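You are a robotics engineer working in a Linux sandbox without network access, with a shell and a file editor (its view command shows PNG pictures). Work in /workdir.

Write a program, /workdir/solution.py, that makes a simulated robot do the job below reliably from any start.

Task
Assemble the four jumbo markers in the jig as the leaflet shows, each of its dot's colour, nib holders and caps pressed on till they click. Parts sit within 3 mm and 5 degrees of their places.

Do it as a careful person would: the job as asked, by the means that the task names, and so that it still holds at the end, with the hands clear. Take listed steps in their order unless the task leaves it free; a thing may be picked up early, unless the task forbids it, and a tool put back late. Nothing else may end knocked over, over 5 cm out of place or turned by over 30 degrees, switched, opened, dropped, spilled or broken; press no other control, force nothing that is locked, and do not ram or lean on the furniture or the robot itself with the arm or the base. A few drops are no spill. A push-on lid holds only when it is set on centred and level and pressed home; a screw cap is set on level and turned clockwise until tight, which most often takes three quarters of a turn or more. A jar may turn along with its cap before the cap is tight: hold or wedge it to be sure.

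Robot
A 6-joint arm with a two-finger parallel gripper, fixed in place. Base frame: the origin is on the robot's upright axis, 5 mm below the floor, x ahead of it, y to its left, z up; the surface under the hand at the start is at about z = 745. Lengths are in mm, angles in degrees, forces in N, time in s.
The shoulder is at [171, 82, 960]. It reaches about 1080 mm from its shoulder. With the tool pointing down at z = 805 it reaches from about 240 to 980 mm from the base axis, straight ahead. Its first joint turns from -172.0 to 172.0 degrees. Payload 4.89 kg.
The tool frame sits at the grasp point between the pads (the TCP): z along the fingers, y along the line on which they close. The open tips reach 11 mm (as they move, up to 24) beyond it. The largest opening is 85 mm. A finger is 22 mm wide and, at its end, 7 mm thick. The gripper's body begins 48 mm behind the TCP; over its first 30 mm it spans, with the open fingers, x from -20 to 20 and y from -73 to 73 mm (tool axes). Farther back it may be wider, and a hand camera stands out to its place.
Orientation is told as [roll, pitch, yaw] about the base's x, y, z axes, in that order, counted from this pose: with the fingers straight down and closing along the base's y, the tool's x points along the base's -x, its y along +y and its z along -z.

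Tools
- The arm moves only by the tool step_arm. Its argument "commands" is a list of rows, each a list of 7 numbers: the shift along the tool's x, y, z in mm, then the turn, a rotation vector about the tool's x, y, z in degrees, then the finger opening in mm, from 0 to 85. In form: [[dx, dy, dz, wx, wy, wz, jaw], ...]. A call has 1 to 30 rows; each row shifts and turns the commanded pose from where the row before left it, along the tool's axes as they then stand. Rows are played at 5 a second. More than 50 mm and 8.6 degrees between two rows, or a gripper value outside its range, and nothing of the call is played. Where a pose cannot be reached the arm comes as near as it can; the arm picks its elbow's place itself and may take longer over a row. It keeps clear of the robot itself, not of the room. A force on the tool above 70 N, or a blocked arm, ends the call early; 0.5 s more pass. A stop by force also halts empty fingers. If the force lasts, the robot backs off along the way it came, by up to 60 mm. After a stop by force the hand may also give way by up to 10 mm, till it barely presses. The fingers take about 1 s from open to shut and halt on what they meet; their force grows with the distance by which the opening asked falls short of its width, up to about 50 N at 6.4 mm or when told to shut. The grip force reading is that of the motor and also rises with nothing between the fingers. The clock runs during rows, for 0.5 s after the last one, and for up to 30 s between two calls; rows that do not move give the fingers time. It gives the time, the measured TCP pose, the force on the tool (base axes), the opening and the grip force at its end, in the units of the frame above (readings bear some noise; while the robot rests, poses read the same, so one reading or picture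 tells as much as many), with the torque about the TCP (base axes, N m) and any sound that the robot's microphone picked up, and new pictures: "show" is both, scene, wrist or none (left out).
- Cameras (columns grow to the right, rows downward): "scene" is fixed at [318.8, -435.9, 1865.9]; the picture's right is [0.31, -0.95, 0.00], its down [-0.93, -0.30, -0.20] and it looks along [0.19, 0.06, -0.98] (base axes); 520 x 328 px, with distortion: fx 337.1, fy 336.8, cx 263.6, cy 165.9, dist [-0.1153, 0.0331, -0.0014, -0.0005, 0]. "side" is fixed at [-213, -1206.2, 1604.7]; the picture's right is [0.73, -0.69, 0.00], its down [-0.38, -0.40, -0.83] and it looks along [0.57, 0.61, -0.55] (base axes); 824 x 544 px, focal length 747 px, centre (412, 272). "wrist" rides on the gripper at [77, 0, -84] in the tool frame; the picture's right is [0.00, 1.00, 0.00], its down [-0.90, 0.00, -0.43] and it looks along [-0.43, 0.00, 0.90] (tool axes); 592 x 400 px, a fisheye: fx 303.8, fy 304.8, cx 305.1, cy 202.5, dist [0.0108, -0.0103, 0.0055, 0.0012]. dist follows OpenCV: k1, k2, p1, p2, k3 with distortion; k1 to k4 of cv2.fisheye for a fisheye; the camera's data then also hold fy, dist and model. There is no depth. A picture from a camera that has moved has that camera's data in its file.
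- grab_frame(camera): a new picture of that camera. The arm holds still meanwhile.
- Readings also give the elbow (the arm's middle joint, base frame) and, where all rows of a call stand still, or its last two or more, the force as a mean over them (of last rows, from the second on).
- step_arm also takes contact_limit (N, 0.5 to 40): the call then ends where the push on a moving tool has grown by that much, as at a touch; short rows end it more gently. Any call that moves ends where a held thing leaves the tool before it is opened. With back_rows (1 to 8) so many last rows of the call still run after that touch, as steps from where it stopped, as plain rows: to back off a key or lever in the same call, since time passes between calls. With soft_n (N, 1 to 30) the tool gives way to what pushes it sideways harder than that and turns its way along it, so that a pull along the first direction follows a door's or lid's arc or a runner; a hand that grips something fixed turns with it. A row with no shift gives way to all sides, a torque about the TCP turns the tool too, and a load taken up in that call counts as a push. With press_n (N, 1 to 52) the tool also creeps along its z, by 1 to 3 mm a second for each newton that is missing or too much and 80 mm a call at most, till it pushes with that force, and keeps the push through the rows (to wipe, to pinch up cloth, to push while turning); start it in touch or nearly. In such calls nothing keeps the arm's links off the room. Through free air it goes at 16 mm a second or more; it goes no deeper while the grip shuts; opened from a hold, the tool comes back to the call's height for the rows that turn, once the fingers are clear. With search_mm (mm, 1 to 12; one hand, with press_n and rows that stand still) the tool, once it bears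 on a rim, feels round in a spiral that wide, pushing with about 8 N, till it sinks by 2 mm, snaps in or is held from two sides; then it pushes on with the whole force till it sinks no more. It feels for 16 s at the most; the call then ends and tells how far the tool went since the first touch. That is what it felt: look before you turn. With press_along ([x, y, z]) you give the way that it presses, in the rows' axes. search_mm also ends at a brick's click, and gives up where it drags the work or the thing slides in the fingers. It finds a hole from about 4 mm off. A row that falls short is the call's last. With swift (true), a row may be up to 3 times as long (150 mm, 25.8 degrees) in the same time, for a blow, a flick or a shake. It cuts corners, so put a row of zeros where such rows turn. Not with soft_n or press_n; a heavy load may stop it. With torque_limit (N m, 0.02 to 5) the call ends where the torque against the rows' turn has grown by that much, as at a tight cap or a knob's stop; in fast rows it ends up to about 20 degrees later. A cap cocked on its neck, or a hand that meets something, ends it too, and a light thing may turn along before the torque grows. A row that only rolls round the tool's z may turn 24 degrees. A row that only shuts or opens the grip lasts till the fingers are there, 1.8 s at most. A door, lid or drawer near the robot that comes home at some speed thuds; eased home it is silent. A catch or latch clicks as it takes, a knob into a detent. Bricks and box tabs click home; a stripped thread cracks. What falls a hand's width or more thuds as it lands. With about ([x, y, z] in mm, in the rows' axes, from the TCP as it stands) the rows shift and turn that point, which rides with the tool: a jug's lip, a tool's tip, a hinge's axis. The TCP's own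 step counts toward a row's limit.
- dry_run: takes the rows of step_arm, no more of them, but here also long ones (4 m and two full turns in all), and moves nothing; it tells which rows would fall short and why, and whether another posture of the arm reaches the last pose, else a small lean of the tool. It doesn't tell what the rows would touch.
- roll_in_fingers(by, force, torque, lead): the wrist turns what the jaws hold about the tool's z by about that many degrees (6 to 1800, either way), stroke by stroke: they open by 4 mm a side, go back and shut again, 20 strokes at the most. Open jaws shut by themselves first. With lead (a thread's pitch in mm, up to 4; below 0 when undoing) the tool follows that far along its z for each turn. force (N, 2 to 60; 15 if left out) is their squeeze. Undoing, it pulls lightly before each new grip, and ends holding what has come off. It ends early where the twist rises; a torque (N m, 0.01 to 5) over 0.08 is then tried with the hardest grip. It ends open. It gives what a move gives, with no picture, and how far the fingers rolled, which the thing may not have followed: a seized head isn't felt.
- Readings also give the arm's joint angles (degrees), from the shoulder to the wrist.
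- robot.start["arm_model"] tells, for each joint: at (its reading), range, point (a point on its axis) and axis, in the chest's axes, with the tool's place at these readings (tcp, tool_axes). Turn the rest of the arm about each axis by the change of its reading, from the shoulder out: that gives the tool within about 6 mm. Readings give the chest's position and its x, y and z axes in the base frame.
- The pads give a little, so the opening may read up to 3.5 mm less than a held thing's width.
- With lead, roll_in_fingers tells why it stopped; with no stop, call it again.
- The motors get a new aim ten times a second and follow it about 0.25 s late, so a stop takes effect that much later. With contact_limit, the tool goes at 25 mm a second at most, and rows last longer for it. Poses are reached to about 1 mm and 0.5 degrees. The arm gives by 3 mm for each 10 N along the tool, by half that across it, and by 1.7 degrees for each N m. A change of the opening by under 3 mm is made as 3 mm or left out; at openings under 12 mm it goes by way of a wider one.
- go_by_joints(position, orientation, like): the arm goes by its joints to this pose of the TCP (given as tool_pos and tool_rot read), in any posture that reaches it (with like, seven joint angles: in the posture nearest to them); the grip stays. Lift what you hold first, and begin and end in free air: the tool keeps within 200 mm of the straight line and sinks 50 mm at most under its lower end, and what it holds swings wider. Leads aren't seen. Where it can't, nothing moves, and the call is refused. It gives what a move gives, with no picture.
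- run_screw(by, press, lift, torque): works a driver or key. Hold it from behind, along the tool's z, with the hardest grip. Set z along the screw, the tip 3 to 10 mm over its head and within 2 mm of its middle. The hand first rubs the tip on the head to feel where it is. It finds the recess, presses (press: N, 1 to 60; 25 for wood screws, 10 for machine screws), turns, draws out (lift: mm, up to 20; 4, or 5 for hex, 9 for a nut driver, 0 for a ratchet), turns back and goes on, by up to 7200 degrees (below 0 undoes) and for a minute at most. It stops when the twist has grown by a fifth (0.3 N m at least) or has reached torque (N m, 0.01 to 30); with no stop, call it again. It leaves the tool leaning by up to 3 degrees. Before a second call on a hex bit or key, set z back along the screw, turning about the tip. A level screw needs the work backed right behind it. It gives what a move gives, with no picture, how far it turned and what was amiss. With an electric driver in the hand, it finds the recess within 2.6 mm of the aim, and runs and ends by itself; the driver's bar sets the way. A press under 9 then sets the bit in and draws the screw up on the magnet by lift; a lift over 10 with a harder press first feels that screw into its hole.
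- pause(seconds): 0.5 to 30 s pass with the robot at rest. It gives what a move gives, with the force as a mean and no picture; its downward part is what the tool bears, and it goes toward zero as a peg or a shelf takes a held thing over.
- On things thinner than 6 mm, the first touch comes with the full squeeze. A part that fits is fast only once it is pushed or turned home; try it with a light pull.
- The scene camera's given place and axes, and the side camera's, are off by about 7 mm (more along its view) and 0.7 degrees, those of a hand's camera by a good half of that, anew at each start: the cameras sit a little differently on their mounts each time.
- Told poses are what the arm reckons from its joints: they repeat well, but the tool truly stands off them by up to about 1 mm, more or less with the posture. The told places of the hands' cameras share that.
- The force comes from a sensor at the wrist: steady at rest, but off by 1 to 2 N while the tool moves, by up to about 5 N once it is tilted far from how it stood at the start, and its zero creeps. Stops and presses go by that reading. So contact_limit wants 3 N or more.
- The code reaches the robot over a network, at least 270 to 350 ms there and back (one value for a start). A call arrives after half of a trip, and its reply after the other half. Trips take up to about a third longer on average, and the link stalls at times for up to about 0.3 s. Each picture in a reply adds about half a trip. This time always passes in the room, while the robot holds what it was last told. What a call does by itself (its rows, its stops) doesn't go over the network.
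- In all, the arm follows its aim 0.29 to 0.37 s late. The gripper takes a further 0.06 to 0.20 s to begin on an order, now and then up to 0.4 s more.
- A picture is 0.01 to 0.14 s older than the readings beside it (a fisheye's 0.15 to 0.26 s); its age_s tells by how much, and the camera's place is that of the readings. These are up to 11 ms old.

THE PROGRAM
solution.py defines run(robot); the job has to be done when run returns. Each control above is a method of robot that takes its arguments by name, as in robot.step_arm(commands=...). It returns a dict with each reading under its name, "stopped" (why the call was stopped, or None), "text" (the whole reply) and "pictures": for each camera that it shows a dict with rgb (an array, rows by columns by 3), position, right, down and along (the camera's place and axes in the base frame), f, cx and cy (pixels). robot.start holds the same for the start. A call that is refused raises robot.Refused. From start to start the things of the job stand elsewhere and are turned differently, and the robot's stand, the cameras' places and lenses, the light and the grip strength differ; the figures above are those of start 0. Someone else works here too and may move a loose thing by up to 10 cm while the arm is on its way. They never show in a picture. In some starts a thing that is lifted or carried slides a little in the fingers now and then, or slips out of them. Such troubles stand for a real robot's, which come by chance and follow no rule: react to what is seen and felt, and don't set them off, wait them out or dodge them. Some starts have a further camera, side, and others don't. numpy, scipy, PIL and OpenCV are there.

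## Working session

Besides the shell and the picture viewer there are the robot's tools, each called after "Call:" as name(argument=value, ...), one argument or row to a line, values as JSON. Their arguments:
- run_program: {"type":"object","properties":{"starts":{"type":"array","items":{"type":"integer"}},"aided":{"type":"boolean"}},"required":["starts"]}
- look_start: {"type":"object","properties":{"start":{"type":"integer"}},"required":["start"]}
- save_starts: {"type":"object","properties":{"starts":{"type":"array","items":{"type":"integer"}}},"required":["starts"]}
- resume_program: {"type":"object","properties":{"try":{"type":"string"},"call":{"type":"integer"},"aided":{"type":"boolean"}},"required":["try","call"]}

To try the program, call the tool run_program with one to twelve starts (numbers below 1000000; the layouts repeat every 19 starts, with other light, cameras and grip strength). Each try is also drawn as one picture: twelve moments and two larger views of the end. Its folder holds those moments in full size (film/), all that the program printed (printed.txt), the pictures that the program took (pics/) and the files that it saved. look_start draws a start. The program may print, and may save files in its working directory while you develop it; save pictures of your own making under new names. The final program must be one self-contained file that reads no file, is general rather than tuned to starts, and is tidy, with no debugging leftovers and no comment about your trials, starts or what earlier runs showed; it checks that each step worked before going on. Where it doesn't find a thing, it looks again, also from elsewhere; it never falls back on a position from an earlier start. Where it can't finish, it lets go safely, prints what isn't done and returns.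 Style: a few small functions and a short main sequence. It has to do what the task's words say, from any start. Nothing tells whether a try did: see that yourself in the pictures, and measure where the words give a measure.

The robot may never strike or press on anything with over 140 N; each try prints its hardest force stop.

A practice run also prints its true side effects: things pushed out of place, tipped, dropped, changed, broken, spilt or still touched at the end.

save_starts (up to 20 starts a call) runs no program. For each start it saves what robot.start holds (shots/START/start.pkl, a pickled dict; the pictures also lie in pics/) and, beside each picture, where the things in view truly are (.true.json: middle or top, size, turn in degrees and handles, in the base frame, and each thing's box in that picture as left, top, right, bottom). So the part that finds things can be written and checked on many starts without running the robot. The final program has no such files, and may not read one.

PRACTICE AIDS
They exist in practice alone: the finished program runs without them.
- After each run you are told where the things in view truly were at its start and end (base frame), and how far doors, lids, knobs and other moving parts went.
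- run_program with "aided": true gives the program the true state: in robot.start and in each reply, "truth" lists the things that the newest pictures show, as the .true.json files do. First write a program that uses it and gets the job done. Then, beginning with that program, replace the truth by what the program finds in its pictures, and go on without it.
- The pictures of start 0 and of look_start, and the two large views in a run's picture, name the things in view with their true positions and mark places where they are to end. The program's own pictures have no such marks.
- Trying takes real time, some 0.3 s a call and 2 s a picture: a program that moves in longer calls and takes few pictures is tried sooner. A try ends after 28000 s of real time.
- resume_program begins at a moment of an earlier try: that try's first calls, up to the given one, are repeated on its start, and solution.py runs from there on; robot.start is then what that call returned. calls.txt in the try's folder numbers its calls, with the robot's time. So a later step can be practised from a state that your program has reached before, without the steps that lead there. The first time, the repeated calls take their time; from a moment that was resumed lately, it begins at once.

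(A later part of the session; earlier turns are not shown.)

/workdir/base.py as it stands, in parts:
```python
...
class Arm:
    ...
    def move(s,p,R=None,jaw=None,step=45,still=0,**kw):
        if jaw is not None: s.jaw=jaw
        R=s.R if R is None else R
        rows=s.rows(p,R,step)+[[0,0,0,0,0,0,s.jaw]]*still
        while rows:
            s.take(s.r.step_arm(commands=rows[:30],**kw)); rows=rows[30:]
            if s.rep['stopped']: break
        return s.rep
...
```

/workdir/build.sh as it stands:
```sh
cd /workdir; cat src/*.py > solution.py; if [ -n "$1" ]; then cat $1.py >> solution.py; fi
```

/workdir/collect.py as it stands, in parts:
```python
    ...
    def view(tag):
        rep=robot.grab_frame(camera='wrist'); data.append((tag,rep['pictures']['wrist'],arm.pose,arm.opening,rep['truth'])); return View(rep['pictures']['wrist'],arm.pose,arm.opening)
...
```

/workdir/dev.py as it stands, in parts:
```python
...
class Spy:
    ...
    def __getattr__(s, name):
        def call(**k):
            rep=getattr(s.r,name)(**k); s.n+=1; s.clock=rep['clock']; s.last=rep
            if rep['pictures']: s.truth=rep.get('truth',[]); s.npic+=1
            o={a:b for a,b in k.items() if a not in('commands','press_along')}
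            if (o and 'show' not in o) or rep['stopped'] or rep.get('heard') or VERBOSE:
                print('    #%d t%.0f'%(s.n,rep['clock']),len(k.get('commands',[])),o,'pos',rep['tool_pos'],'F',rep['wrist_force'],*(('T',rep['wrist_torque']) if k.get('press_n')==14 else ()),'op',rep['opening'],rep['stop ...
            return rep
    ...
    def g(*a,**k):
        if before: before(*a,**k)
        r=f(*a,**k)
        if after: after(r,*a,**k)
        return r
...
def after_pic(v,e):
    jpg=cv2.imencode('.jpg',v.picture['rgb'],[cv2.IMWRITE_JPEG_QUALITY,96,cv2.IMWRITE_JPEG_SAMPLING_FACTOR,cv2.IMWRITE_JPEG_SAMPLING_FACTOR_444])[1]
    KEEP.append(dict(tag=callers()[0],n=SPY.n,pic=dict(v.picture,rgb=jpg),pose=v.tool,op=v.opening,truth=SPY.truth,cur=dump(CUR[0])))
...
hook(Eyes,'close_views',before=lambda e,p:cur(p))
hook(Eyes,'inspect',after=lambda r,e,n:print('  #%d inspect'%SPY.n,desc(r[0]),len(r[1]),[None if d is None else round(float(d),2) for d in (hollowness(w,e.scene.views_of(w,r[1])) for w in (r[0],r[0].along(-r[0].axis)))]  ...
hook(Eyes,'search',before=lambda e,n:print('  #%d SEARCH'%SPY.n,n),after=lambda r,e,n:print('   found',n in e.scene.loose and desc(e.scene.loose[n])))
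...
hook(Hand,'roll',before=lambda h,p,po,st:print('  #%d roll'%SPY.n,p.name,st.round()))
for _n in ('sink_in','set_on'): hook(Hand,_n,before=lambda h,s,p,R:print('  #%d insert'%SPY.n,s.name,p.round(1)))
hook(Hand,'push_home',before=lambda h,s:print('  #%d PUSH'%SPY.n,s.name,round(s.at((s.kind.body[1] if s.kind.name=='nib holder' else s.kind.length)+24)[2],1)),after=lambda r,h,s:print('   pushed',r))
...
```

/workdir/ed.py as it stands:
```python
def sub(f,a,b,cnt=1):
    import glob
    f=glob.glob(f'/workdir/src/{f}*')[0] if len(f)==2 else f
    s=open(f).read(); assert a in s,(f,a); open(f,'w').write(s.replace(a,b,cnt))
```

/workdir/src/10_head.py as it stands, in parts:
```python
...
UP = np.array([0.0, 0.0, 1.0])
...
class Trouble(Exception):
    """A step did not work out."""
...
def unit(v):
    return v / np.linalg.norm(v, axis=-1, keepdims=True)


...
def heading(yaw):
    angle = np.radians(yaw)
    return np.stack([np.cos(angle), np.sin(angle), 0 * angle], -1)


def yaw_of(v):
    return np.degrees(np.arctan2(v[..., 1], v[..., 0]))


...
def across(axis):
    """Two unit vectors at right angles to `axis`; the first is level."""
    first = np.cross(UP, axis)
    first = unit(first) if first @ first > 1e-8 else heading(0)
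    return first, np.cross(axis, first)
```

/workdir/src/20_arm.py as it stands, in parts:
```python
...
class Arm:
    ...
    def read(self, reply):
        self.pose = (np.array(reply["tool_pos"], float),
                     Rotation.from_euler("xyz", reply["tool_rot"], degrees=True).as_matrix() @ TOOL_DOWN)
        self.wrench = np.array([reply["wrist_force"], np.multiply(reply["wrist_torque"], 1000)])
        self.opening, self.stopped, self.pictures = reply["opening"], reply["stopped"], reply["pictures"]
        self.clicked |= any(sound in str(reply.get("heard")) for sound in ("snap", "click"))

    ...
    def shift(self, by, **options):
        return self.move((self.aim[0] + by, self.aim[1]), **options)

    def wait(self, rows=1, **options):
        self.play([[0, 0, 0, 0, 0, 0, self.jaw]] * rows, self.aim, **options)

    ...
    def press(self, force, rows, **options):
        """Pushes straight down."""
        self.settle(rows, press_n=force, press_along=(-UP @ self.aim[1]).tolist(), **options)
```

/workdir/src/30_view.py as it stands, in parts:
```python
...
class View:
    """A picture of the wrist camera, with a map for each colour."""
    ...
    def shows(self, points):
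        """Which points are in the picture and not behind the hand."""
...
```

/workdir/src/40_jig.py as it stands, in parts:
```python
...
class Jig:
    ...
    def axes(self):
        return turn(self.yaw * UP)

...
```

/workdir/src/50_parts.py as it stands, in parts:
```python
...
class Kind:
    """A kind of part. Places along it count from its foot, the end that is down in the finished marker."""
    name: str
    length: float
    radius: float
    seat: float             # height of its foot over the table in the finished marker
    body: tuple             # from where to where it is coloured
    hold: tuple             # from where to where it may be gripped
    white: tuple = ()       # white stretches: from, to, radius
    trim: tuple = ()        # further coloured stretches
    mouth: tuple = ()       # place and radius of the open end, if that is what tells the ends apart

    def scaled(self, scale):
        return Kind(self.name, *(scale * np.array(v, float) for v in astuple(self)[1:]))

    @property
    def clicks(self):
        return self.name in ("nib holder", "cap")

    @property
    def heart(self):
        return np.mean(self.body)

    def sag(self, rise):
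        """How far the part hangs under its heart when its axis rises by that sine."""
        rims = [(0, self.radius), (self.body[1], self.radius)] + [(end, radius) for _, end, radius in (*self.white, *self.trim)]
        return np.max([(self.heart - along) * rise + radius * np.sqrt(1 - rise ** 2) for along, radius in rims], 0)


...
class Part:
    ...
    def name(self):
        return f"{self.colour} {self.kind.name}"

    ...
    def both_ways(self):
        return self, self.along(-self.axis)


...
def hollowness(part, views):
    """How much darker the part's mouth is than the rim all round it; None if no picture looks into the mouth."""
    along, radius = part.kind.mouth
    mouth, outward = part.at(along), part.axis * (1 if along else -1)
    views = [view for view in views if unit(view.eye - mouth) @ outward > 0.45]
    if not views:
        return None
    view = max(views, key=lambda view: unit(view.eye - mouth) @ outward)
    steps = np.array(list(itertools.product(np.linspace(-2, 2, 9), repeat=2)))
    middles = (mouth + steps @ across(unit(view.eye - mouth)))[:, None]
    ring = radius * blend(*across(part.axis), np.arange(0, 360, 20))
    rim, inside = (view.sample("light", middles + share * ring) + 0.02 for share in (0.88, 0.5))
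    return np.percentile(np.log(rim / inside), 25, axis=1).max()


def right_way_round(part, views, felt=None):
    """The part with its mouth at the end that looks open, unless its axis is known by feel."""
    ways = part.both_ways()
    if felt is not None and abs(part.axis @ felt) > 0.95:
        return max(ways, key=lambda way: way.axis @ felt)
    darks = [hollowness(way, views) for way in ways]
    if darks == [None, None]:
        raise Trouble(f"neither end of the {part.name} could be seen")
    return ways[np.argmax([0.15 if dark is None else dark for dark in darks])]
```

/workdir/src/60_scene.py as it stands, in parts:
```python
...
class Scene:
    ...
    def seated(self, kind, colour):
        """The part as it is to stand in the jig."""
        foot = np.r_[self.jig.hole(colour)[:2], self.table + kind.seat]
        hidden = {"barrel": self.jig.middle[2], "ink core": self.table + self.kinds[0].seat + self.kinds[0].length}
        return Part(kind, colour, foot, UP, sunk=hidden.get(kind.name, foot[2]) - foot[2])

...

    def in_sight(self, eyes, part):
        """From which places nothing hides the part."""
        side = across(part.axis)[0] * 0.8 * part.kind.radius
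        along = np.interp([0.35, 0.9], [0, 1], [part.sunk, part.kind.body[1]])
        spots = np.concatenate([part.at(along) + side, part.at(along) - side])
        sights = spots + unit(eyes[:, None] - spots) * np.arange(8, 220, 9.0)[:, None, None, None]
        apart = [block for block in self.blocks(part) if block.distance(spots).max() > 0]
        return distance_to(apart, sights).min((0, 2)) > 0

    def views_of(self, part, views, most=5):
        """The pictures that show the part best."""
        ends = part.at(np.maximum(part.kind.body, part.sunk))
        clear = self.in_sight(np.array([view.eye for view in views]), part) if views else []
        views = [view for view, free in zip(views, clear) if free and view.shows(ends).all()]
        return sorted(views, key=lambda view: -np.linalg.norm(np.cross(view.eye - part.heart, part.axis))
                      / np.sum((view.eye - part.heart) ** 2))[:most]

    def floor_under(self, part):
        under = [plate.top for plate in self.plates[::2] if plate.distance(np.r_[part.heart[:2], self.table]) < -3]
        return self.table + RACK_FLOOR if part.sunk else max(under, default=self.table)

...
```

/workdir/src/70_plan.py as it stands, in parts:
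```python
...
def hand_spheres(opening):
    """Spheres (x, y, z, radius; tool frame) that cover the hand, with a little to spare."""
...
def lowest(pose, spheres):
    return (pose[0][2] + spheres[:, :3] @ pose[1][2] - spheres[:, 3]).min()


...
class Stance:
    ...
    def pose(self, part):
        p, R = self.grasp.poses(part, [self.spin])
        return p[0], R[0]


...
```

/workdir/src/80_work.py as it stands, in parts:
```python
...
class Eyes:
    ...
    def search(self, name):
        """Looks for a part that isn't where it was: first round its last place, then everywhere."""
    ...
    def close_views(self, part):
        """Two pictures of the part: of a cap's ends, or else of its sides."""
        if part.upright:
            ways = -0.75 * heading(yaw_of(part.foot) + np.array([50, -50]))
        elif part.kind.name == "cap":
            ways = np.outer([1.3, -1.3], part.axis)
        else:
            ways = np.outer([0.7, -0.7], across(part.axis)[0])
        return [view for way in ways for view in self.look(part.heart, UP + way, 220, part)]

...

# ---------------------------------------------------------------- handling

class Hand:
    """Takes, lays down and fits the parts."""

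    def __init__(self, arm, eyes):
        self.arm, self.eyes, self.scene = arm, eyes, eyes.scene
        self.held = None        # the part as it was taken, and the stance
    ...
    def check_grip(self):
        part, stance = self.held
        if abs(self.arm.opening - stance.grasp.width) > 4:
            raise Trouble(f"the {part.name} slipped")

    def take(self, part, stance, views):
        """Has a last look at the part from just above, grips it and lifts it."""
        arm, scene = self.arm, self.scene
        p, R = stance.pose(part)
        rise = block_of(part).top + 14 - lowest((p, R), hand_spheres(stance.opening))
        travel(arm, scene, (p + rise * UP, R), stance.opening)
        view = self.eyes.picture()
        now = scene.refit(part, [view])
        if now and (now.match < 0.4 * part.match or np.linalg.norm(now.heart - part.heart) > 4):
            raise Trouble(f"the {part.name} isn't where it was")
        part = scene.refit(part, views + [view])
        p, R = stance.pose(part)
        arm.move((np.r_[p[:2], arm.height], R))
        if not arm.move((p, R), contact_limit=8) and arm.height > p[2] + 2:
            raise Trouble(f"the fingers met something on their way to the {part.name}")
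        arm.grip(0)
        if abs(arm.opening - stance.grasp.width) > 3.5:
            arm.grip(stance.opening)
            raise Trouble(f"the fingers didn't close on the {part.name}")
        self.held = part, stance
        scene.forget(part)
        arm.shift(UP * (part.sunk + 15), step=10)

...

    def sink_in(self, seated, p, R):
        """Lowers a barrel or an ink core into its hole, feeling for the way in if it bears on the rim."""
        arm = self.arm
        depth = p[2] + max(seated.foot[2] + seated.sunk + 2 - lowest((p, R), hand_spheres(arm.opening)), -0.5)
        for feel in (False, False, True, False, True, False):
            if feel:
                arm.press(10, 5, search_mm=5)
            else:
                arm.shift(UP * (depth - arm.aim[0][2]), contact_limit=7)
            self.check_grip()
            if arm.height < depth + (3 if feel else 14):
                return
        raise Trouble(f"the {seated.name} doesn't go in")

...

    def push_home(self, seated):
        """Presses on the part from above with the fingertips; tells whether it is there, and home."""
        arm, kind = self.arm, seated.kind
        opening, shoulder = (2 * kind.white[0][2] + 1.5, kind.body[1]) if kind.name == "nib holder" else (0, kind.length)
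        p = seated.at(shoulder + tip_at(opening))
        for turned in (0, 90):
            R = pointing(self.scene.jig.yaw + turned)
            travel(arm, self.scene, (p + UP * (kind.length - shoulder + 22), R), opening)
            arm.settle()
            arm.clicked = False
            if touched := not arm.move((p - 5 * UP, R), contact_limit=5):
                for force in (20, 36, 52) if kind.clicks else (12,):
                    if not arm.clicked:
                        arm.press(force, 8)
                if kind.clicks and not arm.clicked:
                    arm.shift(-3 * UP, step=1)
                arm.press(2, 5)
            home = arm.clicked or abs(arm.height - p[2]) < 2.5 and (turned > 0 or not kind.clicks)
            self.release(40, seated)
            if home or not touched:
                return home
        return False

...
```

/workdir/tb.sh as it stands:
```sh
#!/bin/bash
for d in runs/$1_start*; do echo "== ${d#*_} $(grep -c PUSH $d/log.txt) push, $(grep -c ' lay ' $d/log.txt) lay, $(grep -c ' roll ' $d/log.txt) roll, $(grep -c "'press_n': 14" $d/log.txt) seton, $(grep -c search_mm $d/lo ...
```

```bash
cd /workdir && cat > s1.py <<'E'
import re,sys,glob
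for d in sorted(glob.glob(f'runs/{sys.argv[1]}_start*')):
    L=open(d+'/log.txt').read().split('\n'); cur=None
    for l in L:
        m=re.search(r'insert (\w+) (nib holder|cap) \[\s*(\S+)\s+(\S+)\s+(\S+?)\s*\]',l)
        if m: cur=float(m[5]); print('\n'+d[-7:],m[1][:3],m[2][:3],end=': '); continue
        if 'FIT' in l: cur=None
        if 'PUSH' in l and cur: print(' PUSH',end=' '); cur=float(l.split()[-1]); continue
        if cur:
            m=re.search(r"\{(.*)\} pos \[(.*?)\]",l)
            if m and m[1]:
                z=float(m[2].split(',')[-1])-cur; o=m[1].split(',')[0].replace("'contact_limit': ",'|c').replace("'press_n': ",'p')
                print(f"{o}:{z:.1f}"+('*' if 'snap' in l or 'click' in l else ''),end=' ')
E
python3 s1.py 023
```

```text
start15 red nib: |c5:8.0 p5:7.2 p14:6.0 |c5:5.8 p5:5.6 p14:5.4 |c5:8.6 p5:8.6 p14:6.2 |c5:9.5 p5:9.4 p14:9.1 |c5:8.8 p5:6.7 p14:5.0 p2:5.5  PUSH |c5:4.5 p20:2.3 p36:-2.4* p2:-1.3 
start15 blu nib: |c5:8.3 p5:8.3 p14:6.6 |c5:8.3 p5:6.2 p14:5.2 |c5:5.6 p5:5.5 p14:5.1 |c5:5.4 p5:5.5 p14:5.1 |c5:5.4 p5:5.4 p14:5.0 p2:5.5  PUSH |c5:4.8 p20:3.0 p36:-2.2* p2:-1.2 
start15 bla nib: |c5:8.2 p5:8.2 p14:6.5 |c5:8.9 p5:8.8 p14:7.7 |c5:8.1 p5:8.1 p14:6.3 p2:8.0  PUSH |c5:7.8 p20:3.5 p36:-1.9* p2:-0.9 
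start15 red cap: |c5:1.1 p5:1.0 p14:0.6 p2:1.2  PUSH |c5:0.8 p20:-0.2 p36:-1.4* p2:-0.4 
start15 bla cap: |c5:0.8 p5:0.7 p14:0.3 p2:0.7  PUSH |c5:0.9 p20:-0.7 p36:-1.4* p2:-0.7 
start15 blu cap: |c5:0.4 p5:0.3 p14:-0.1 p2:0.4  PUSH |c5:0.8 p20:-0.2 p36:-1.6* p2:-0.6 
_start2 bla nib: |c5:5.8 p5:3.4 p14:2.6 p2:3.0  PUSH |c5:3.7 p20:2.0 p36:-2.6* p2:-1.3 
_start2 red nib: |c5:5.6 p5:3.5 p14:3.2 p2:3.5  PUSH |c5:3.8 p20:-2.0* p2:-1.4 
_start2 blu nib: |c5:7.4 p5:5.0 p14:4.7 p2:5.0  PUSH |c5:4.3 p20:1.7 p36:-2.7* p2:-1.9 
_start2 gre nib: |c5:10.9 p5:10.6 p14:9.9 |c5:10.5 p5:10.5 p14:10.1 |c5:10.6 p5:10.6 p14:10.0 |c5:10.8 p5:10.6 p14:9.8 |c5:10.7 p5:10.8 p14:10.0 |c5:10.5 p5:10.4 p14:10.1 p2:10.6  PUSH |c5:6.9 p20:1.9 p36:-2.1* p2:-1.2 
_start2 red cap: |c5:1.2 p5:1.1 p14:-0.2* p2:0.2 
_start2 bla cap: |c5:0.4 p5:0.3 p14:-0.5 p2:0.6  PUSH |c5:0.5 p20:-1.4* p2:-0.7 
_start2 gre cap: |c5:0.9 p5:0.9 p14:0.5 p2:0.9  PUSH |c5:0.5 p20:-1.5* p2:-0.9 
_start2 blu cap: |c5:1.1 p5:0.6 p14:-1.1* p2:-0.6 
_start3 gre nib: |c5:8.2 p5:7.5 p14:4.7 p2:4.9  PUSH |c5:4.8 p20:3.6 p36:2.2 p52:-1.8* p2:-1.3 
_start3 bla nib: |c5:8.4 p5:7.1 p14:4.9 p2:5.1  PUSH |c5:4.8 p20:3.6 p36:1.9 p52:-2.0* p2:-1.4 
_start3 red nib: |c5:8.0 p5:7.5 p14:5.0 p2:5.2  PUSH |c5:4.7 p20:4.1 p36:2.5 p52:-2.0* p2:-1.2 
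_start3 blu nib: |c5:8.2 p5:7.2 p14:5.0 p2:5.2  PUSH |c5:4.0 p20:2.6 p36:1.4 p52:-2.7* p2:-1.7 
_start3 blu cap: |c5:1.8 p5:1.3 p14:0.6 p2:1.1  PUSH |c5:1.2 p20:0.2 p36:-1.3* p2:-0.2 
_start3 bla cap: |c5:1.0 p5:0.6 p14:0.6 p2:1.0  PUSH |c5:0.8 p20:0.0 p36:-1.3* p2:-0.3 
_start3 red cap: |c5:0.2 p5:0.0 p14:-0.1 p2:0.3  PUSH |c5:0.9 p20:0.2 p36:-1.3* p2:-0.5 
_start3 gre cap: |c5:-0.1 p5:-0.2 p14:-0.7 p2:-0.2  PUSH |c5:0.8 p20:0.1 p36:-1.3* p2:-0.2 
_start4 gre nib: |c5:5.7 p5:3.4 p14:0.2* p2:0.2 
_start4 blu nib: |c5:8.2 p5:8.0 p14:7.5 |c5:7.6 p5:4.0 p14:1.2 p2:1.5  PUSH |c5:1.2 p20:-1.8* p2:-1.3 
_start4 bla nib: |c5:8.6 p5:8.3 p14:7.7 |c5:8.3 p5:7.9 p14:7.5 |c5:8.2 p5:8.1 p14:7.6 |c5:5.9 p5:5.5 p14:4.5 p2:4.9  PUSH |c5:3.8 p20:-1.7* p2:-0.9 
_start4 bla cap: |c5:1.0 p5:0.6 p14:0.1 p2:0.9  PUSH |c5:0.7 p20:-1.3* p2:-0.8 
_start4 gre cap: |c5:1.8 p5:1.7 p14:-0.4* p2:-0.1 
_start4 blu cap: |c5:1.2 p5:0.8 p14:0.3 p2:0.8  PUSH |c5:0.7 p20:-1.1* p2:-0.5 
_start7 bla nib: |c5:5.2 p5:3.9 p14:3.6 p2:3.8  PUSH |c5:3.3 p20:-1.9* p2:-1.0 
_start7 gre nib: |c5:9.3 p5:9.1 p14:8.5 |c5:5.8 p5:4.1 p14:1.2 p2:1.5  PUSH |c5:0.6 p20:-1.8* p2:-1.2 
_start7 red nib: |c5:7.2 p5:5.4 p14:1.8 p2:1.8  PUSH |c5:1.4 p20:-1.6* p2:-1.0 
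_start7 blu nib: |c5:11.2 p5:10.8 p14:10.4 |c5:10.7 p5:10.5 p14:9.4 |c5:9.4 p5:9.4 p14:8.7 |c5:8.8 p5:8.7 p14:8.4 |c5:8.5 p5:8.4 p14:8.1 |c5:8.4 p5:8.3 p14:8.1 p2:8.2  PUSH |c5:5.0 p20:-1.6* p2:-1.0 
_start7 blu cap: |c5:0.3 p5:0.3 p14:-0.9* p2:-0.5 
_start7 red cap: |c5:0.8 p5:0.6 p14:-0.6* p2:-0.3 
_start7 gre cap: |c5:0.6 p5:0.4 p14:0.0 p2:0.5  PUSH |c5:1.1 p20:0.0 p36:-1.4* p2:-0.5 
_start7 bla cap: |c5:0.7 p5:0.4 p14:0.2 p2:0.6  PUSH |c5:0.7 p20:-1.1* p2:-0.3 
_start9 bla nib: |c5:5.6 p5:3.9 p14:3.3 p2:3.5  PUSH |c5:3.3 p20:-2.4* p2:-1.5 
_start9 red nib: |c5:5.1 p5:3.7 p14:2.7 p2:2.8  PUSH |c5:2.6 p20:-2.3* p2:-1.7 
_start9 gre nib: |c5:8.6 p5:8.4 p14:8.1 |c5:8.6 p5:8.5 p14:7.9 |c5:7.0 p5:4.4 p14:3.9 p2:4.1  PUSH |c5:3.6 p20:-2.2* p2:-1.6 
_start9 blu nib: |c5:3.9 p5:3.7 p14:2.6 p2:3.0  PUSH |c5:2.6 p20:-2.6* p2:-1.5 
_start9 blu cap: |c5:0.1 p5:0.1 p14:-0.4 p2:0.1  PUSH |c5:0.2 p20:-0.8 p36:-1.9* p2:-1.0 
_start9 red cap: |c5:0.0 p5:-0.2 p14:-0.5 p2:-0.1  PUSH |c5:0.4 p20:-0.5 p36:-2.1* p2:-1.0 
_start9 gre cap: |c5:0.2 p5:0.0 p14:-0.3 p2:0.3  PUSH |c5:0.3 p20:-0.8 p36:-1.9* p2:-0.9 
_start9 bla cap: |c5:-0.2 p5:-0.2 p14:-0.5 p2:0.0  PUSH |c5:0.2 p20:-0.6 p36:-1.9* p2:-0.9 
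```

```bash
cd /workdir && cat > p1.py <<'E'
from ed import sub
s=open('src/80_work.py').read()
a=s.index('    def sink_in('); b=s.index('    def push_home(')
new='''    def feel_in(self, p, R, entered, offsets):
        """Lowers the held part toward the pose, at one offset after another, till it sinks under the height `entered`."""
        arm = self.arm
        for goal in p + offsets:
            arm.move((np.r_[goal[:2], arm.aim[0][2]], R))
            if not arm.move((goal, R), contact_limit=6) and arm.height < entered + 15:
                arm.press(12, 6)
            self.check_grip()
            if arm.height < entered:
                return True
            arm.shift(7 * UP, step=4)
        return False

    def sink_in(self, seated, p, R):
        """Lowers a barrel or an ink core into its hole as far as the fingers can follow."""
        arm = self.arm
        short = max(seated.foot[2] + seated.sunk + 2 - lowest((p, R), hand_spheres(arm.opening)), -0.5)
        if not self.feel_in(p + short * UP, R, p[2] + seated.sunk - 10, OFFSETS):
            raise Trouble(f"the {seated.name} doesn't go in")
        if arm.height > p[2] + short + 3:
            arm.shift(UP * (p[2] + short - arm.height), contact_limit=6)

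    def set_on(self, seated, p, R):
        """Lowers a nib holder or a cap onto its marker, and off the rim of the neck if it bears on that."""
        arm, is_cap = self.arm, seated.kind.name == "cap"
        if not self.feel_in(p - 2 * UP, R, p[2] + (7 if is_cap else 13), OFFSETS[:7] if is_cap else OFFSETS):
            if is_cap and arm.height > p[2] + 29:
                self.scene.felt[seated.name] = -self.held[0].axis
            raise Trouble(f"the {seated.name} doesn't go on")
        if arm.height > p[2] + 7:
            here = np.r_[arm.pose[0][:2], p[2] - 2]
            arm.shift(7 * UP, step=4)
            if not self.feel_in(here, R, p[2] + 7, 0.7 * OFFSETS[1:7]):
                arm.move((np.r_[here[:2], arm.height], R), (here, R), contact_limit=6)
        arm.press(2, 5)

'''
open('src/80_work.py','w').write(s[:a]+new+s[b:])
sub('80','''# ---------------------------------------------------------------- handling

''','''# ---------------------------------------------------------------- handling

# Where a part is tried in turn when it bears on the rim of its hole: in the middle, then in rings round it.
OFFSETS = np.array([radius * heading(360 * k / count) for radius, count in ((0, 1), (2.2, 6), (4.6, 10)) for k in range(count)])


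''')
sub('80','''np.linalg.norm(now.heart - part.heart) > 4):''','''np.linalg.norm(now.heart - part.heart) > 4 + 5 * part.leaning):''')
sub('80','''        """Two pictures of the part: of a cap's ends, or else of its sides."""
        if part.upright:
            ways = -0.75 * heading(yaw_of(part.foot) + np.array([50, -50]))
        elif part.kind.name == "cap":
            ways = np.outer([1.3, -1.3], part.axis)
        else:
            ways = np.outer([0.7, -0.7], across(part.axis)[0])
''','''        """Pictures of the part's sides, and of its ends if one of them is a mouth."""
        sides, ends = np.outer([0.7, -0.7], across(part.axis)[0]), np.outer([1.3, -1.3], heading(yaw_of(part.axis)))
        if part.upright:
            ways = -0.75 * heading(yaw_of(part.foot) + np.array([50, -50]))
        else:
            ways = {"cap": ends, "barrel": [sides[0], 1.3 * ends[0], sides[1], 1.3 * ends[1]]}.get(part.kind.name, sides)
''')
E
python3 p1.py; cat h1.py; grep -n "barrel" runs/023_start4/log.txt | head -30
```

```text
from d3 import *
import glob
for d in sorted(x.split('/')[1] for r in sys.argv[1:] for x in glob.glob(f'runs/{r}*/data.pkl')):
    V,jig=loadrun(d,lambda k:k['cur'] and k['tag']=='close_views' and (k['cur'][0]=='cap' or k['cur'][0]=='barrel')); sc=Scene(jig); o={}
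    for a,b in zip(V,V[1:]):
        if np.array_equal(a.k['cur'][2],b.k['cur'][2]):
            e=part_of(sc,a.k['cur']); e.leaning=0.1<abs(e.axis[2])<0.9; p=sc.refit(e,[a,b])
            if p and p.match>0.3:
                h=[hollowness(w,[a,b]) for w in p.both_ways()]
                o.setdefault(p.kind.name+' up'*int(p.upright),[]).append(p.colour[:3]+'/'.join('-' if x is None else '%d'%(100*x) for x in h))
    print(d,*[k+': '+' '.join(v) for k,v in o.items()])
2: missing [] weak {'black barrel': 0.5, 'green barrel': 0.44}
12:#57 t143 FIT green barrel
13:  #61 inspect green barrel m0.57 at [ 485.  -365.5  775.7] ax [-0.  0.  1.] err [ 1.  -0.5  0.3] tilt 0 dyaw -173 2 
14:  #61 take green barrel slant 0 w 24.0 open 38.0 cost 0
19:  #68 insert green barrel [ 563.3 -409.1  801.6]
23:   #75 sees green barrel m0.80 off [ 0.6  0.3 -1.9] err [ 0.7  0.1 -0.6] tilt 0 dyaw -48
24:#75 t188 FIT black barrel
25:  #79 inspect black barrel m0.44 at [747.8 -44.3 775.7] ax [0. 0. 1.] err [-0.8  1.3  0.3] tilt 0 dyaw 84 2 
26:  #79 take black barrel slant 0 w 24.0 open 38.0 cost 0
31:  #86 insert black barrel [ 571.9 -253.   801.6]
38:   #96 sees black barrel m0.71 off [ 2.3  0.3 -2. ] err [ 2.1  0.  -0.6] tilt 0 dyaw 114
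39:#96 t255 FIT blue barrel
40:  #100 inspect blue barrel m0.75 at [ 516.4 -144.9  775.7] ax [ 0. -0.  1.] err [ 1.6 -0.1  0.3] tilt 0 dyaw 44 2 
41:  #100 take blue barrel slant 0 w 24.0 open 38.0 cost 0
46:  #107 insert blue barrel [ 569.  -305.   812.3]
48:   #112 sees blue barrel m0.68 off [ 1.7 -0.8 -2. ] err [ 1.  -1.  -0.6] tilt 0 dyaw -37
49:#112 t296 FIT red barrel
50:  #116 inspect red barrel m1.01 at [632.5 139.1 745.6] ax [-0.14 -0.99  0.  ] err [2.5 8.9 0.4] tilt 90 dyaw -92 2 
51:  #116 take red barrel slant 66 w 24.0 open 38.0 cost 14
56:  #123 insert red barrel [ 547.6 -353.8  798.7]
58:   #128 sees red barrel m0.61 off [0.9 0.1 6.6] err [ 0.8  0.  -0.6] tilt 180 dyaw -76
```

```bash
cd /workdir && cat > p1.py <<'E'
from ed import sub
s=open('src/50_parts.py').read()
a=s.index('\n\ndef right_way_round(')
open('src/50_parts.py','w').write(s[:a])
sub('50','''    mouth: tuple = ()       # place and radius of the open end, if that is what tells the ends apart
''','''    mouth: tuple = ()       # place and radius of the open end, if that is what tells the ends apart
''')
sub('60','''    def in_sight(self, eyes, part):
        """From which places nothing hides the part."""
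        side = across(part.axis)[0] * 0.8 * part.kind.radius
        along = np.interp([0.35, 0.9], [0, 1], [part.sunk, part.kind.body[1]])
''','''    def in_sight(self, eyes, part, along=None):
        """From which places nothing hides the part's body, or the places `along` it."""
        side = across(part.axis)[0] * 0.8 * part.kind.radius
        along = np.interp([0.35, 0.9], [0, 1], [part.sunk, part.kind.body[1]]) if along is None else along
''')
sub('60','''    def floor_under(self, part):''','''    def right_way_round(self, part, views):
        """The cap or barrel with its mouth at the end that looks open, unless its axis is known by feel."""
        ways, eyes = part.both_ways(), np.array([view.eye for view in views])
        if part.name in self.felt and abs(part.axis @ self.felt[part.name]) > 0.95:
            return max(ways, key=lambda way: way.axis @ self.felt[part.name])
        darks = [hollowness(way, itertools.compress(views, self.in_sight(eyes, way, way.kind.mouth[:1]))) for way in ways]
        unseen = 0.42 if part.kind.name == "cap" else 0.15
        return ways[np.argmax([unseen if dark is None else dark for dark in darks])]

    def floor_under(self, part):''')
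sub('50','''    views = [view for view in views if unit(view.eye - mouth) @ outward > 0.45]''','''    views = [view for view in views if unit(view.eye - mouth) @ outward > 0.45 and view.shows(mouth)]''')
sub('80','''                if part.kind.name == "cap":
                    part = scene.loose[name] = right_way_round(part, scene.views_of(part, views), scene.felt.get(name))
''','''                if part.kind.name == "cap" or part.kind.name == "barrel" and not part.upright:
                    part = scene.loose[name] = scene.right_way_round(part, views)
''')
sub('dev.py','''[None if d is None else round(float(d),2) for d in (hollowness(w,e.scene.views_of(w,r[1])) for w in (r[0],r[0].along(-r[0].axis)))] if r[0].kind.name=='cap' else ''))''','''''))
_hol=hollowness
def hollowness(p,v):
    r=_hol(p,v); print('   hollow',p.name,p.axis.round(2),r if r is None else round(float(r),2)); return r
def inhand(h,s,p,R):
    aim=h.arm.aim; h.arm.wait(show='wrist'); h.arm.aim=aim
    q,Q=h.arm.pose; g=h.held[1].grasp; m=q+Q@(g.foot+g.axes[:,2]*s.kind.length/2)
    L=[t for t in SPY.truth if t['name'].split()[-1]==s.kind.name.split()[-1]]
    t=min(L,key=lambda t:np.linalg.norm(t['centre']-m),default=None)
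    print('   INHAND',s.name,t and ((t['centre']-m)@Q).round(1),t and t['tilt'])
    after_pic(View(h.arm.pictures['wrist'],h.arm.pose,h.arm.opening,h.eyes.mount),None)''')
sub('dev.py','''before=lambda h,s,p,R:print('  #%d insert'%SPY.n,s.name,p.round(1)))''','''before=lambda h,s,p,R:(inhand(h,s,p,R),print('  #%d insert'%SPY.n,s.name,p.round(1))))''')
sub('dev.py',''',*(('T',rep['wrist_torque']) if k.get('press_n')==14 else ())''','')
sub('20','''        self.wrench = np.array([reply["wrist_force"], np.multiply(reply["wrist_torque"], 1000)])
''','')
E
python3 p1.py; ./build.sh dev; python3 -c "import solution"
```

```text
(no output)
```

Call:
run_program(
  starts=[4,15,0,10,12,17],
  aided=true,
)

```text
start 4: the program ran to its end; ended at 1242 s after 530 calls; force stops 2, the hardest at 78 N; side effects: none; picture: runs/027_start4/film.png
truly, at the start (base frame, mm): marker barrel middle [747.0, -43.0, 776.0], turned 126.0 degrees; ink core middle [578.0, 10.0, 784.0], turned -94.0 degrees; marker barrel middle [518.0, -145.0, 776.0], turned -19.0 degrees; ink core middle [571.0, -94.0, 784.0], turned -94.0 degrees; marker barrel middle [635.0, 148.0, 746.0], turned 170.0 degrees; ink core middle [581.0, 62.0, 784.0], turned -94.0 degrees; marker barrel middle [486.0, -366.0, 776.0], turned -48.0 degrees; ink core middle [574.0, -42.0, 784.0], turned -94.0 degrees; nib holder middle [591.0, -527.0, 746.0], turned 93.0 degrees; jumbo cap middle [415.0, -390.0, 745.0], turned 143.0 degrees; nib holder middle [701.0, -363.0, 746.0], turned -122.0 degrees; jumbo cap middle [654.0, -427.0, 745.0], turned 41.0 degrees; nib holder middle [642.0, -499.0, 746.0], turned 82.0 degrees; jumbo cap middle [511.0, -629.0, 745.0], turned 86.0 degrees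; nib holder middle [631.0, -325.0, 746.0], turned -175.0 degrees; jumbo cap middle [508.0, -530.0, 745.0], turned 68.0 degrees
truly, at the end (base frame, mm): marker barrel middle [574.0, -253.0, 781.0], turned 105.0 degrees; ink core middle [573.0, -253.0, 788.0], turned -112.0 degrees; marker barrel middle [570.0, -305.0, 781.0], turned -49.0 degrees; ink core middle [569.0, -305.0, 788.0], turned -104.0 degrees; marker barrel middle [567.0, -357.0, 781.0], turned 64.0 degrees; ink core middle [567.0, -356.0, 788.0], turned -128.0 degrees; marker barrel middle [563.0, -409.0, 781.0], turned -47.0 degrees; ink core middle [563.0, -409.0, 788.0], turned -143.0 degrees; nib holder middle [574.0, -253.0, 839.0], turned 159.0 degrees; jumbo cap middle [574.0, -253.0, 855.0], turned 167.0 degrees; nib holder middle [570.0, -305.0, 839.0], turned 170.0 degrees; jumbo cap middle [570.0, -305.0, 855.0], turned 170.0 degrees; nib holder middle [567.0, -357.0, 839.0], turned 168.0 degrees; jumbo cap middle [567.0, -357.0, 855.0], turned 154.0 degrees; nib holder middle [563.0, -409.0, 839.0], turned -179.0 degrees; jumbo cap middle [563.0, -409.0, 855.0], turned 170.0 degrees

start 15: the program ran to its end; ended at 1268 s after 543 calls; force stops 0; side effects: none; picture: runs/027_start15/film.png
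truly, at the start (base frame, mm): marker barrel middle [502.0, -148.0, 792.0], turned 35.0 degrees; ink core middle [569.0, 77.0, 800.0], turned -88.0 degrees; marker barrel middle [604.0, -111.0, 779.0], turned 60.0 degrees; ink core middle [572.0, -29.0, 800.0], turned -88.0 degrees; marker barrel middle [682.0, -190.0, 792.0], turned 73.0 degrees; ink core middle [567.0, 130.0, 800.0], turned -88.0 degrees; marker barrel middle [604.0, 192.0, 792.0], turned 107.0 degrees; ink core middle [570.0, 24.0, 800.0], turned -88.0 degrees; nib holder middle [438.0, -376.0, 762.0], turned 152.0 degrees; jumbo cap middle [676.0, -401.0, 761.0], turned 63.0 degrees; nib holder middle [617.0, -612.0, 762.0], turned 175.0 degrees; jumbo cap middle [761.0, -477.0, 761.0], turned 165.0 degrees; nib holder middle [616.0, -704.0, 762.0], turned 83.0 degrees; jumbo cap middle [737.0, -364.0, 761.0], turned -163.0 degrees; nib holder middle [530.0, -279.0, 762.0], turned 132.0 degrees; jumbo cap middle [486.0, -460.0, 761.0], turned 132.0 degrees
truly, at the end (base frame, mm): marker barrel middle [591.0, -184.0, 798.0], turned -16.0 degrees; ink core middle [590.0, -184.0, 805.0], turned -126.0 degrees; marker barrel middle [592.0, -238.0, 798.0], turned 165.0 degrees; ink core middle [592.0, -238.0, 805.0], turned -108.0 degrees; marker barrel middle [594.0, -291.0, 798.0], turned 52.0 degrees; ink core middle [593.0, -290.0, 805.0], turned 81.0 degrees; marker barrel middle [595.0, -344.0, 798.0], turned 57.0 degrees; ink core middle [595.0, -344.0, 805.0], turned -117.0 degrees; nib holder middle [591.0, -185.0, 857.0], turned 159.0 degrees; jumbo cap middle [591.0, -185.0, 873.0], turned 154.0 degrees; nib holder middle [592.0, -238.0, 857.0], turned 168.0 degrees; jumbo cap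 middle [592.0, -238.0, 873.0], turned 171.0 degrees; nib holder middle [594.0, -291.0, 857.0], turned 170.0 degrees; jumbo cap middle [594.0, -291.0, 873.0], turned 169.0 degrees; nib holder middle [595.0, -344.0, 857.0], turned -175.0 degrees; jumbo cap middle [595.0, -344.0, 873.0], turned -179.0 degrees

start 0: the program ran to its end; ended at 1143 s after 456 calls; force stops 0; side effects: none; picture: runs/027_start0/film.png
truly, at the start (base frame, mm): marker barrel middle [547.0, -111.0, 788.0], turned -58.0 degrees; ink core middle [604.0, 15.0, 796.0], turned -94.0 degrees; marker barrel middle [745.0, 65.0, 788.0], turned -145.0 degrees; ink core middle [598.0, -90.0, 796.0], turned -94.0 degrees; marker barrel middle [734.0, -346.0, 788.0], turned -70.0 degrees; ink core middle [608.0, 68.0, 796.0], turned -94.0 degrees; marker barrel middle [722.0, -91.0, 788.0], turned 163.0 degrees; ink core middle [601.0, -37.0, 796.0], turned -94.0 degrees; nib holder middle [768.0, -711.0, 757.0], turned 48.0 degrees; jumbo cap middle [437.0, -457.0, 757.0], turned -101.0 degrees; nib holder middle [531.0, -418.0, 757.0], turned -115.0 degrees; jumbo cap middle [427.0, -592.0, 757.0], turned 20.0 degrees; nib holder middle [683.0, -600.0, 757.0], turned -121.0 degrees; jumbo cap middle [624.0, -788.0, 757.0], turned 158.0 degrees; nib holder middle [492.0, -318.0, 757.0], turned -107.0 degrees; jumbo cap middle [439.0, -340.0, 757.0], turned -3.0 degrees
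truly, at the end (base frame, mm): marker barrel middle [601.0, -247.0, 793.0], turned -67.0 degrees; ink core middle [601.0, -248.0, 800.0], turned -111.0 degrees; marker barrel middle [598.0, -300.0, 793.0], turned 166.0 degrees; ink core middle [597.0, -300.0, 800.0], turned -109.0 degrees; marker barrel middle [594.0, -353.0, 793.0], turned -92.0 degrees; ink core middle [595.0, -353.0, 800.0], turned -132.0 degrees; marker barrel middle [591.0, -405.0, 793.0], turned 143.0 degrees; ink core middle [590.0, -405.0, 800.0], turned -121.0 degrees; nib holder middle [601.0, -247.0, 852.0], turned 176.0 degrees; jumbo cap middle [601.0, -247.0, 868.0], turned 160.0 degrees; nib holder middle [598.0, -300.0, 852.0], turned -151.0 degrees; jumbo cap middle [598.0, -300.0, 868.0], turned 161.0 degrees; nib holder middle [594.0, -353.0, 852.0], turned 160.0 degrees; jumbo cap middle [594.0, -353.0, 868.0], turned 161.0 degrees; nib holder middle [591.0, -405.0, 852.0], turned 170.0 degrees; jumbo cap middle [591.0, -405.0, 868.0], turned 161.0 degrees

start 10: the program ran to its end; ended at 1144 s after 464 calls; force stops 0; side effects: none; picture: runs/027_start10/film.png
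truly, at the start (base frame, mm): marker barrel middle [458.0, -99.0, 784.0], turned 73.0 degrees; ink core middle [648.0, 196.0, 791.0], turned -87.0 degrees; marker barrel middle [466.0, 261.0, 784.0], turned -133.0 degrees; ink core middle [653.0, 92.0, 791.0], turned -87.0 degrees; marker barrel middle [571.0, -50.0, 784.0], turned -113.0 degrees; ink core middle [645.0, 248.0, 791.0], turned -87.0 degrees; marker barrel middle [757.0, 287.0, 784.0], turned -45.0 degrees; ink core middle [650.0, 144.0, 791.0], turned -87.0 degrees; nib holder middle [499.0, -387.0, 754.0], turned -43.0 degrees; jumbo cap middle [800.0, -275.0, 753.0], turned 114.0 degrees; nib holder middle [717.0, -144.0, 754.0], turned -100.0 degrees; jumbo cap middle [672.0, -302.0, 753.0], turned -112.0 degrees; nib holder middle [641.0, -414.0, 754.0], turned 97.0 degrees; jumbo cap middle [720.0, -362.0, 753.0], turned 79.0 degrees; nib holder middle [681.0, -482.0, 754.0], turned -101.0 degrees; jumbo cap middle [583.0, -191.0, 753.0], turned 127.0 degrees
truly, at the end (base frame, mm): marker barrel middle [673.0, -66.0, 789.0], turned 43.0 degrees; ink core middle [673.0, -67.0, 796.0], turned -119.0 degrees; marker barrel middle [676.0, -118.0, 789.0], turned -174.0 degrees; ink core middle [675.0, -118.0, 796.0], turned -112.0 degrees; marker barrel middle [678.0, -171.0, 789.0], turned -147.0 degrees; ink core middle [679.0, -171.0, 796.0], turned -121.0 degrees; marker barrel middle [680.0, -222.0, 789.0], turned -85.0 degrees; ink core middle [680.0, -223.0, 796.0], turned -124.0 degrees; nib holder middle [673.0, -66.0, 847.0], turned 171.0 degrees; jumbo cap middle [673.0, -66.0, 863.0], turned 169.0 degrees; nib holder middle [676.0, -118.0, 847.0], turned 9.0 degrees; jumbo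 cap middle [676.0, -118.0, 863.0], turned 170.0 degrees; nib holder middle [678.0, -171.0, 847.0], turned 177.0 degrees; jumbo cap middle [678.0, -171.0, 863.0], turned 169.0 degrees; nib holder middle [680.0, -222.0, 847.0], turned 170.0 degrees; jumbo cap middle [680.0, -222.0, 863.0], turned 167.0 degrees

start 12: the program ran to its end; ended at 1198 s after 499 calls; force stops 0; side effects: none; picture: runs/027_start12/film.png
truly, at the start (base frame, mm): marker barrel middle [861.0, 163.0, 792.0], turned -159.0 degrees; ink core middle [629.0, 158.0, 801.0], turned -92.0 degrees; marker barrel middle [454.0, 224.0, 792.0], turned -150.0 degrees; ink core middle [627.0, 51.0, 801.0], turned -92.0 degrees; marker barrel middle [691.0, -57.0, 792.0], turned -175.0 degrees; ink core middle [631.0, 211.0, 801.0], turned -92.0 degrees; marker barrel middle [554.0, 175.0, 792.0], turned -135.0 degrees; ink core middle [628.0, 104.0, 801.0], turned -92.0 degrees; nib holder middle [644.0, -325.0, 762.0], turned 145.0 degrees; jumbo cap middle [764.0, -336.0, 761.0], turned -6.0 degrees; nib holder middle [486.0, -526.0, 762.0], turned -12.0 degrees; jumbo cap middle [546.0, -380.0, 761.0], turned -68.0 degrees; nib holder middle [784.0, -122.0, 762.0], turned 101.0 degrees; jumbo cap middle [651.0, -484.0, 761.0], turned -74.0 degrees; nib holder middle [569.0, -252.0, 762.0], turned -110.0 degrees; jumbo cap middle [458.0, -457.0, 761.0], turned 69.0 degrees
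truly, at the end (base frame, mm): marker barrel middle [637.0, -104.0, 798.0], turned -178.0 degrees; ink core middle [638.0, -104.0, 805.0], turned -113.0 degrees; marker barrel middle [635.0, -157.0, 798.0], turned 131.0 degrees; ink core middle [636.0, -158.0, 805.0], turned -101.0 degrees; marker barrel middle [634.0, -211.0, 798.0], turned 141.0 degrees; ink core middle [634.0, -211.0, 805.0], turned -122.0 degrees; marker barrel middle [633.0, -264.0, 798.0], turned -176.0 degrees; ink core middle [633.0, -264.0, 805.0], turned -124.0 degrees; nib holder middle [637.0, -104.0, 857.0], turned 161.0 degrees; jumbo cap middle [637.0, -104.0, 874.0], turned 171.0 degrees; nib holder middle [635.0, -157.0, 857.0], turned 171.0 degrees; jumbo cap middle [635.0, -157.0, 874.0], turned 169.0 degrees; nib holder middle [634.0, -211.0, 858.0], turned 169.0 degrees; jumbo cap middle [634.0, -211.0, 874.0], turned 168.0 degrees; nib holder middle [633.0, -265.0, 858.0], turned -172.0 degrees; jumbo cap middle [633.0, -265.0, 874.0], turned 170.0 degrees

start 17: the program ran to its end; ended at 1153 s after 489 calls; force stops 0; side effects: none; picture: runs/027_start17/film.png
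truly, at the start (base frame, mm): marker barrel middle [323.0, -322.0, 782.0], turned -8.0 degrees; ink core middle [573.0, -422.0, 790.0], turned -142.0 degrees; marker barrel middle [410.0, -474.0, 782.0], turned 11.0 degrees; ink core middle [489.0, -488.0, 790.0], turned -142.0 degrees; marker barrel middle [218.0, -456.0, 782.0], turned 139.0 degrees; ink core middle [615.0, -389.0, 790.0], turned -142.0 degrees; marker barrel middle [699.0, -534.0, 782.0], turned -165.0 degrees; ink core middle [531.0, -455.0, 790.0], turned -142.0 degrees; nib holder middle [70.0, -582.0, 751.0], turned 176.0 degrees; jumbo cap middle [282.0, -508.0, 751.0], turned -17.0 degrees; nib holder middle [97.0, -729.0, 751.0], turned 12.0 degrees; jumbo cap middle [-6.0, -898.0, 751.0], turned -84.0 degrees; nib holder middle [255.0, -610.0, 751.0], turned -37.0 degrees; jumbo cap middle [140.0, -793.0, 751.0], turned 156.0 degrees; nib holder middle [-79.0, -833.0, 751.0], turned 78.0 degrees; jumbo cap middle [314.0, -779.0, 751.0], turned 142.0 degrees
truly, at the end (base frame, mm): marker barrel middle [376.0, -596.0, 787.0], turned -68.0 degrees; ink core middle [376.0, -596.0, 794.0], turned -162.0 degrees; marker barrel middle [334.0, -628.0, 787.0], turned 1.0 degrees; ink core middle [334.0, -628.0, 794.0], turned -163.0 degrees; marker barrel middle [293.0, -662.0, 787.0], turned 99.0 degrees; ink core middle [292.0, -662.0, 794.0], turned -177.0 degrees; marker barrel middle [251.0, -694.0, 787.0], turned 163.0 degrees; ink core middle [251.0, -695.0, 794.0], turned -171.0 degrees; nib holder middle [376.0, -596.0, 846.0], turned 106.0 degrees; jumbo cap middle [376.0, -596.0, 863.0], turned 120.0 degrees; nib holder middle [334.0, -628.0, 846.0], turned 118.0 degrees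; jumbo cap middle [334.0, -628.0, 864.0], turned 133.0 degrees; nib holder middle [293.0, -662.0, 846.0], turned 135.0 degrees; jumbo cap middle [293.0, -662.0, 863.0], turned 121.0 degrees; nib holder middle [251.0, -694.0, 846.0], turned 123.0 degrees; jumbo cap middle [251.0, -694.0, 863.0], turned 132.0 degrees
```

```bash
cd /workdir; ./tb.sh 027; grep -h INHAND runs/027*/log.txt | awk '{$1="";print}' | python3 -c "
import sys,re,numpy as np
for l in sys.stdin:
    m=re.search(r'\[(.*)\] (\d+)',l)
    if not m: print(l.strip()); continue
    v=np.array(m[1].split(),float)
    if np.linalg.norm(v)>2.5 or 3<int(m[2])<177: print(l.strip())
"; grep -n -i "force\| N" runs/027_start4/log.txt | grep -v "press_n\|contact_limit" | head
```

```text
== start0 8 push, 1 lay, 1 roll, 0 seton, 0 srch, END calls 456 pics 116 clock 1142.5 real 695 cpu 72
the green nib holder isn't where it was;FORGET green nib holder;#319 SEARCH green nib holder;
== start10 8 push, 1 lay, 1 roll, 0 seton, 0 srch, END calls 464 pics 111 clock 1144.2 real 708 cpu 71
FORGET black nib holder;#78 SEARCH black nib holder;
== start12 9 push, 2 lay, 0 roll, 0 seton, 0 srch, END calls 499 pics 106 clock 1198.2 real 771 cpu 70
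the red nib holder isn't home;
== start15 9 push, 1 lay, 0 roll, 0 seton, 0 srch, END calls 543 pics 122 clock 1267.5 real 785 cpu 71
the red ink core isn't home;#280 SEARCH red ink core;#286 SEARCH red ink core;
== start17 7 push, 4 lay, 0 roll, 0 seton, 0 srch, END calls 489 pics 118 clock 1153.3 real 718 cpu 70

== start4 6 push, 1 lay, 0 roll, 0 seton, 0 srch, END calls 530 pics 129 clock 1241.3 real 797 cpu 72
the black nib holder isn't home;#343 SEARCH black nib holder;
blue nib holder [ 0.4 -0.4 -1.2] 4
green nib holder [-2. 0.4 -1.5] 1
3:  #43 inspect green nib holder m0.84 at [ 631.  -325.1  745.6] ax [-1.  -0.1  0. ] err [-0.   0.1  0.4] tilt 90 dyaw -0 2 
4:  #43 take green nib holder slant 90 w 23.0 open 37.0 cost 2
9:  #49 lay green nib holder [ 427. -263.  746.]
11:  #58 inspect green nib holder m0.80 at [ 437.  -271.1  745.6] ax [ 0.86 -0.51  0.  ] err [ 2.  -0.9  0.4] tilt 90 dyaw -90 2 
105:#212 t517 FIT green nib holder
106:  #217 inspect green nib holder m0.73 at [ 436.9 -271.1  745.6] ax [ 0.86 -0.52  0.  ] err [ 2.1 -0.9  0.4] tilt 90 dyaw -90 2 
107:  #217 take green nib holder slant 52 w 23.0 open 37.0 cost 4
112:   INHAND green nib holder [-2.   0.4 -1.5] 1
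113:  #225 insert green nib holder [ 546.5 -405.4  833. ]
117:  #231 PUSH green nib holder 860.3
```

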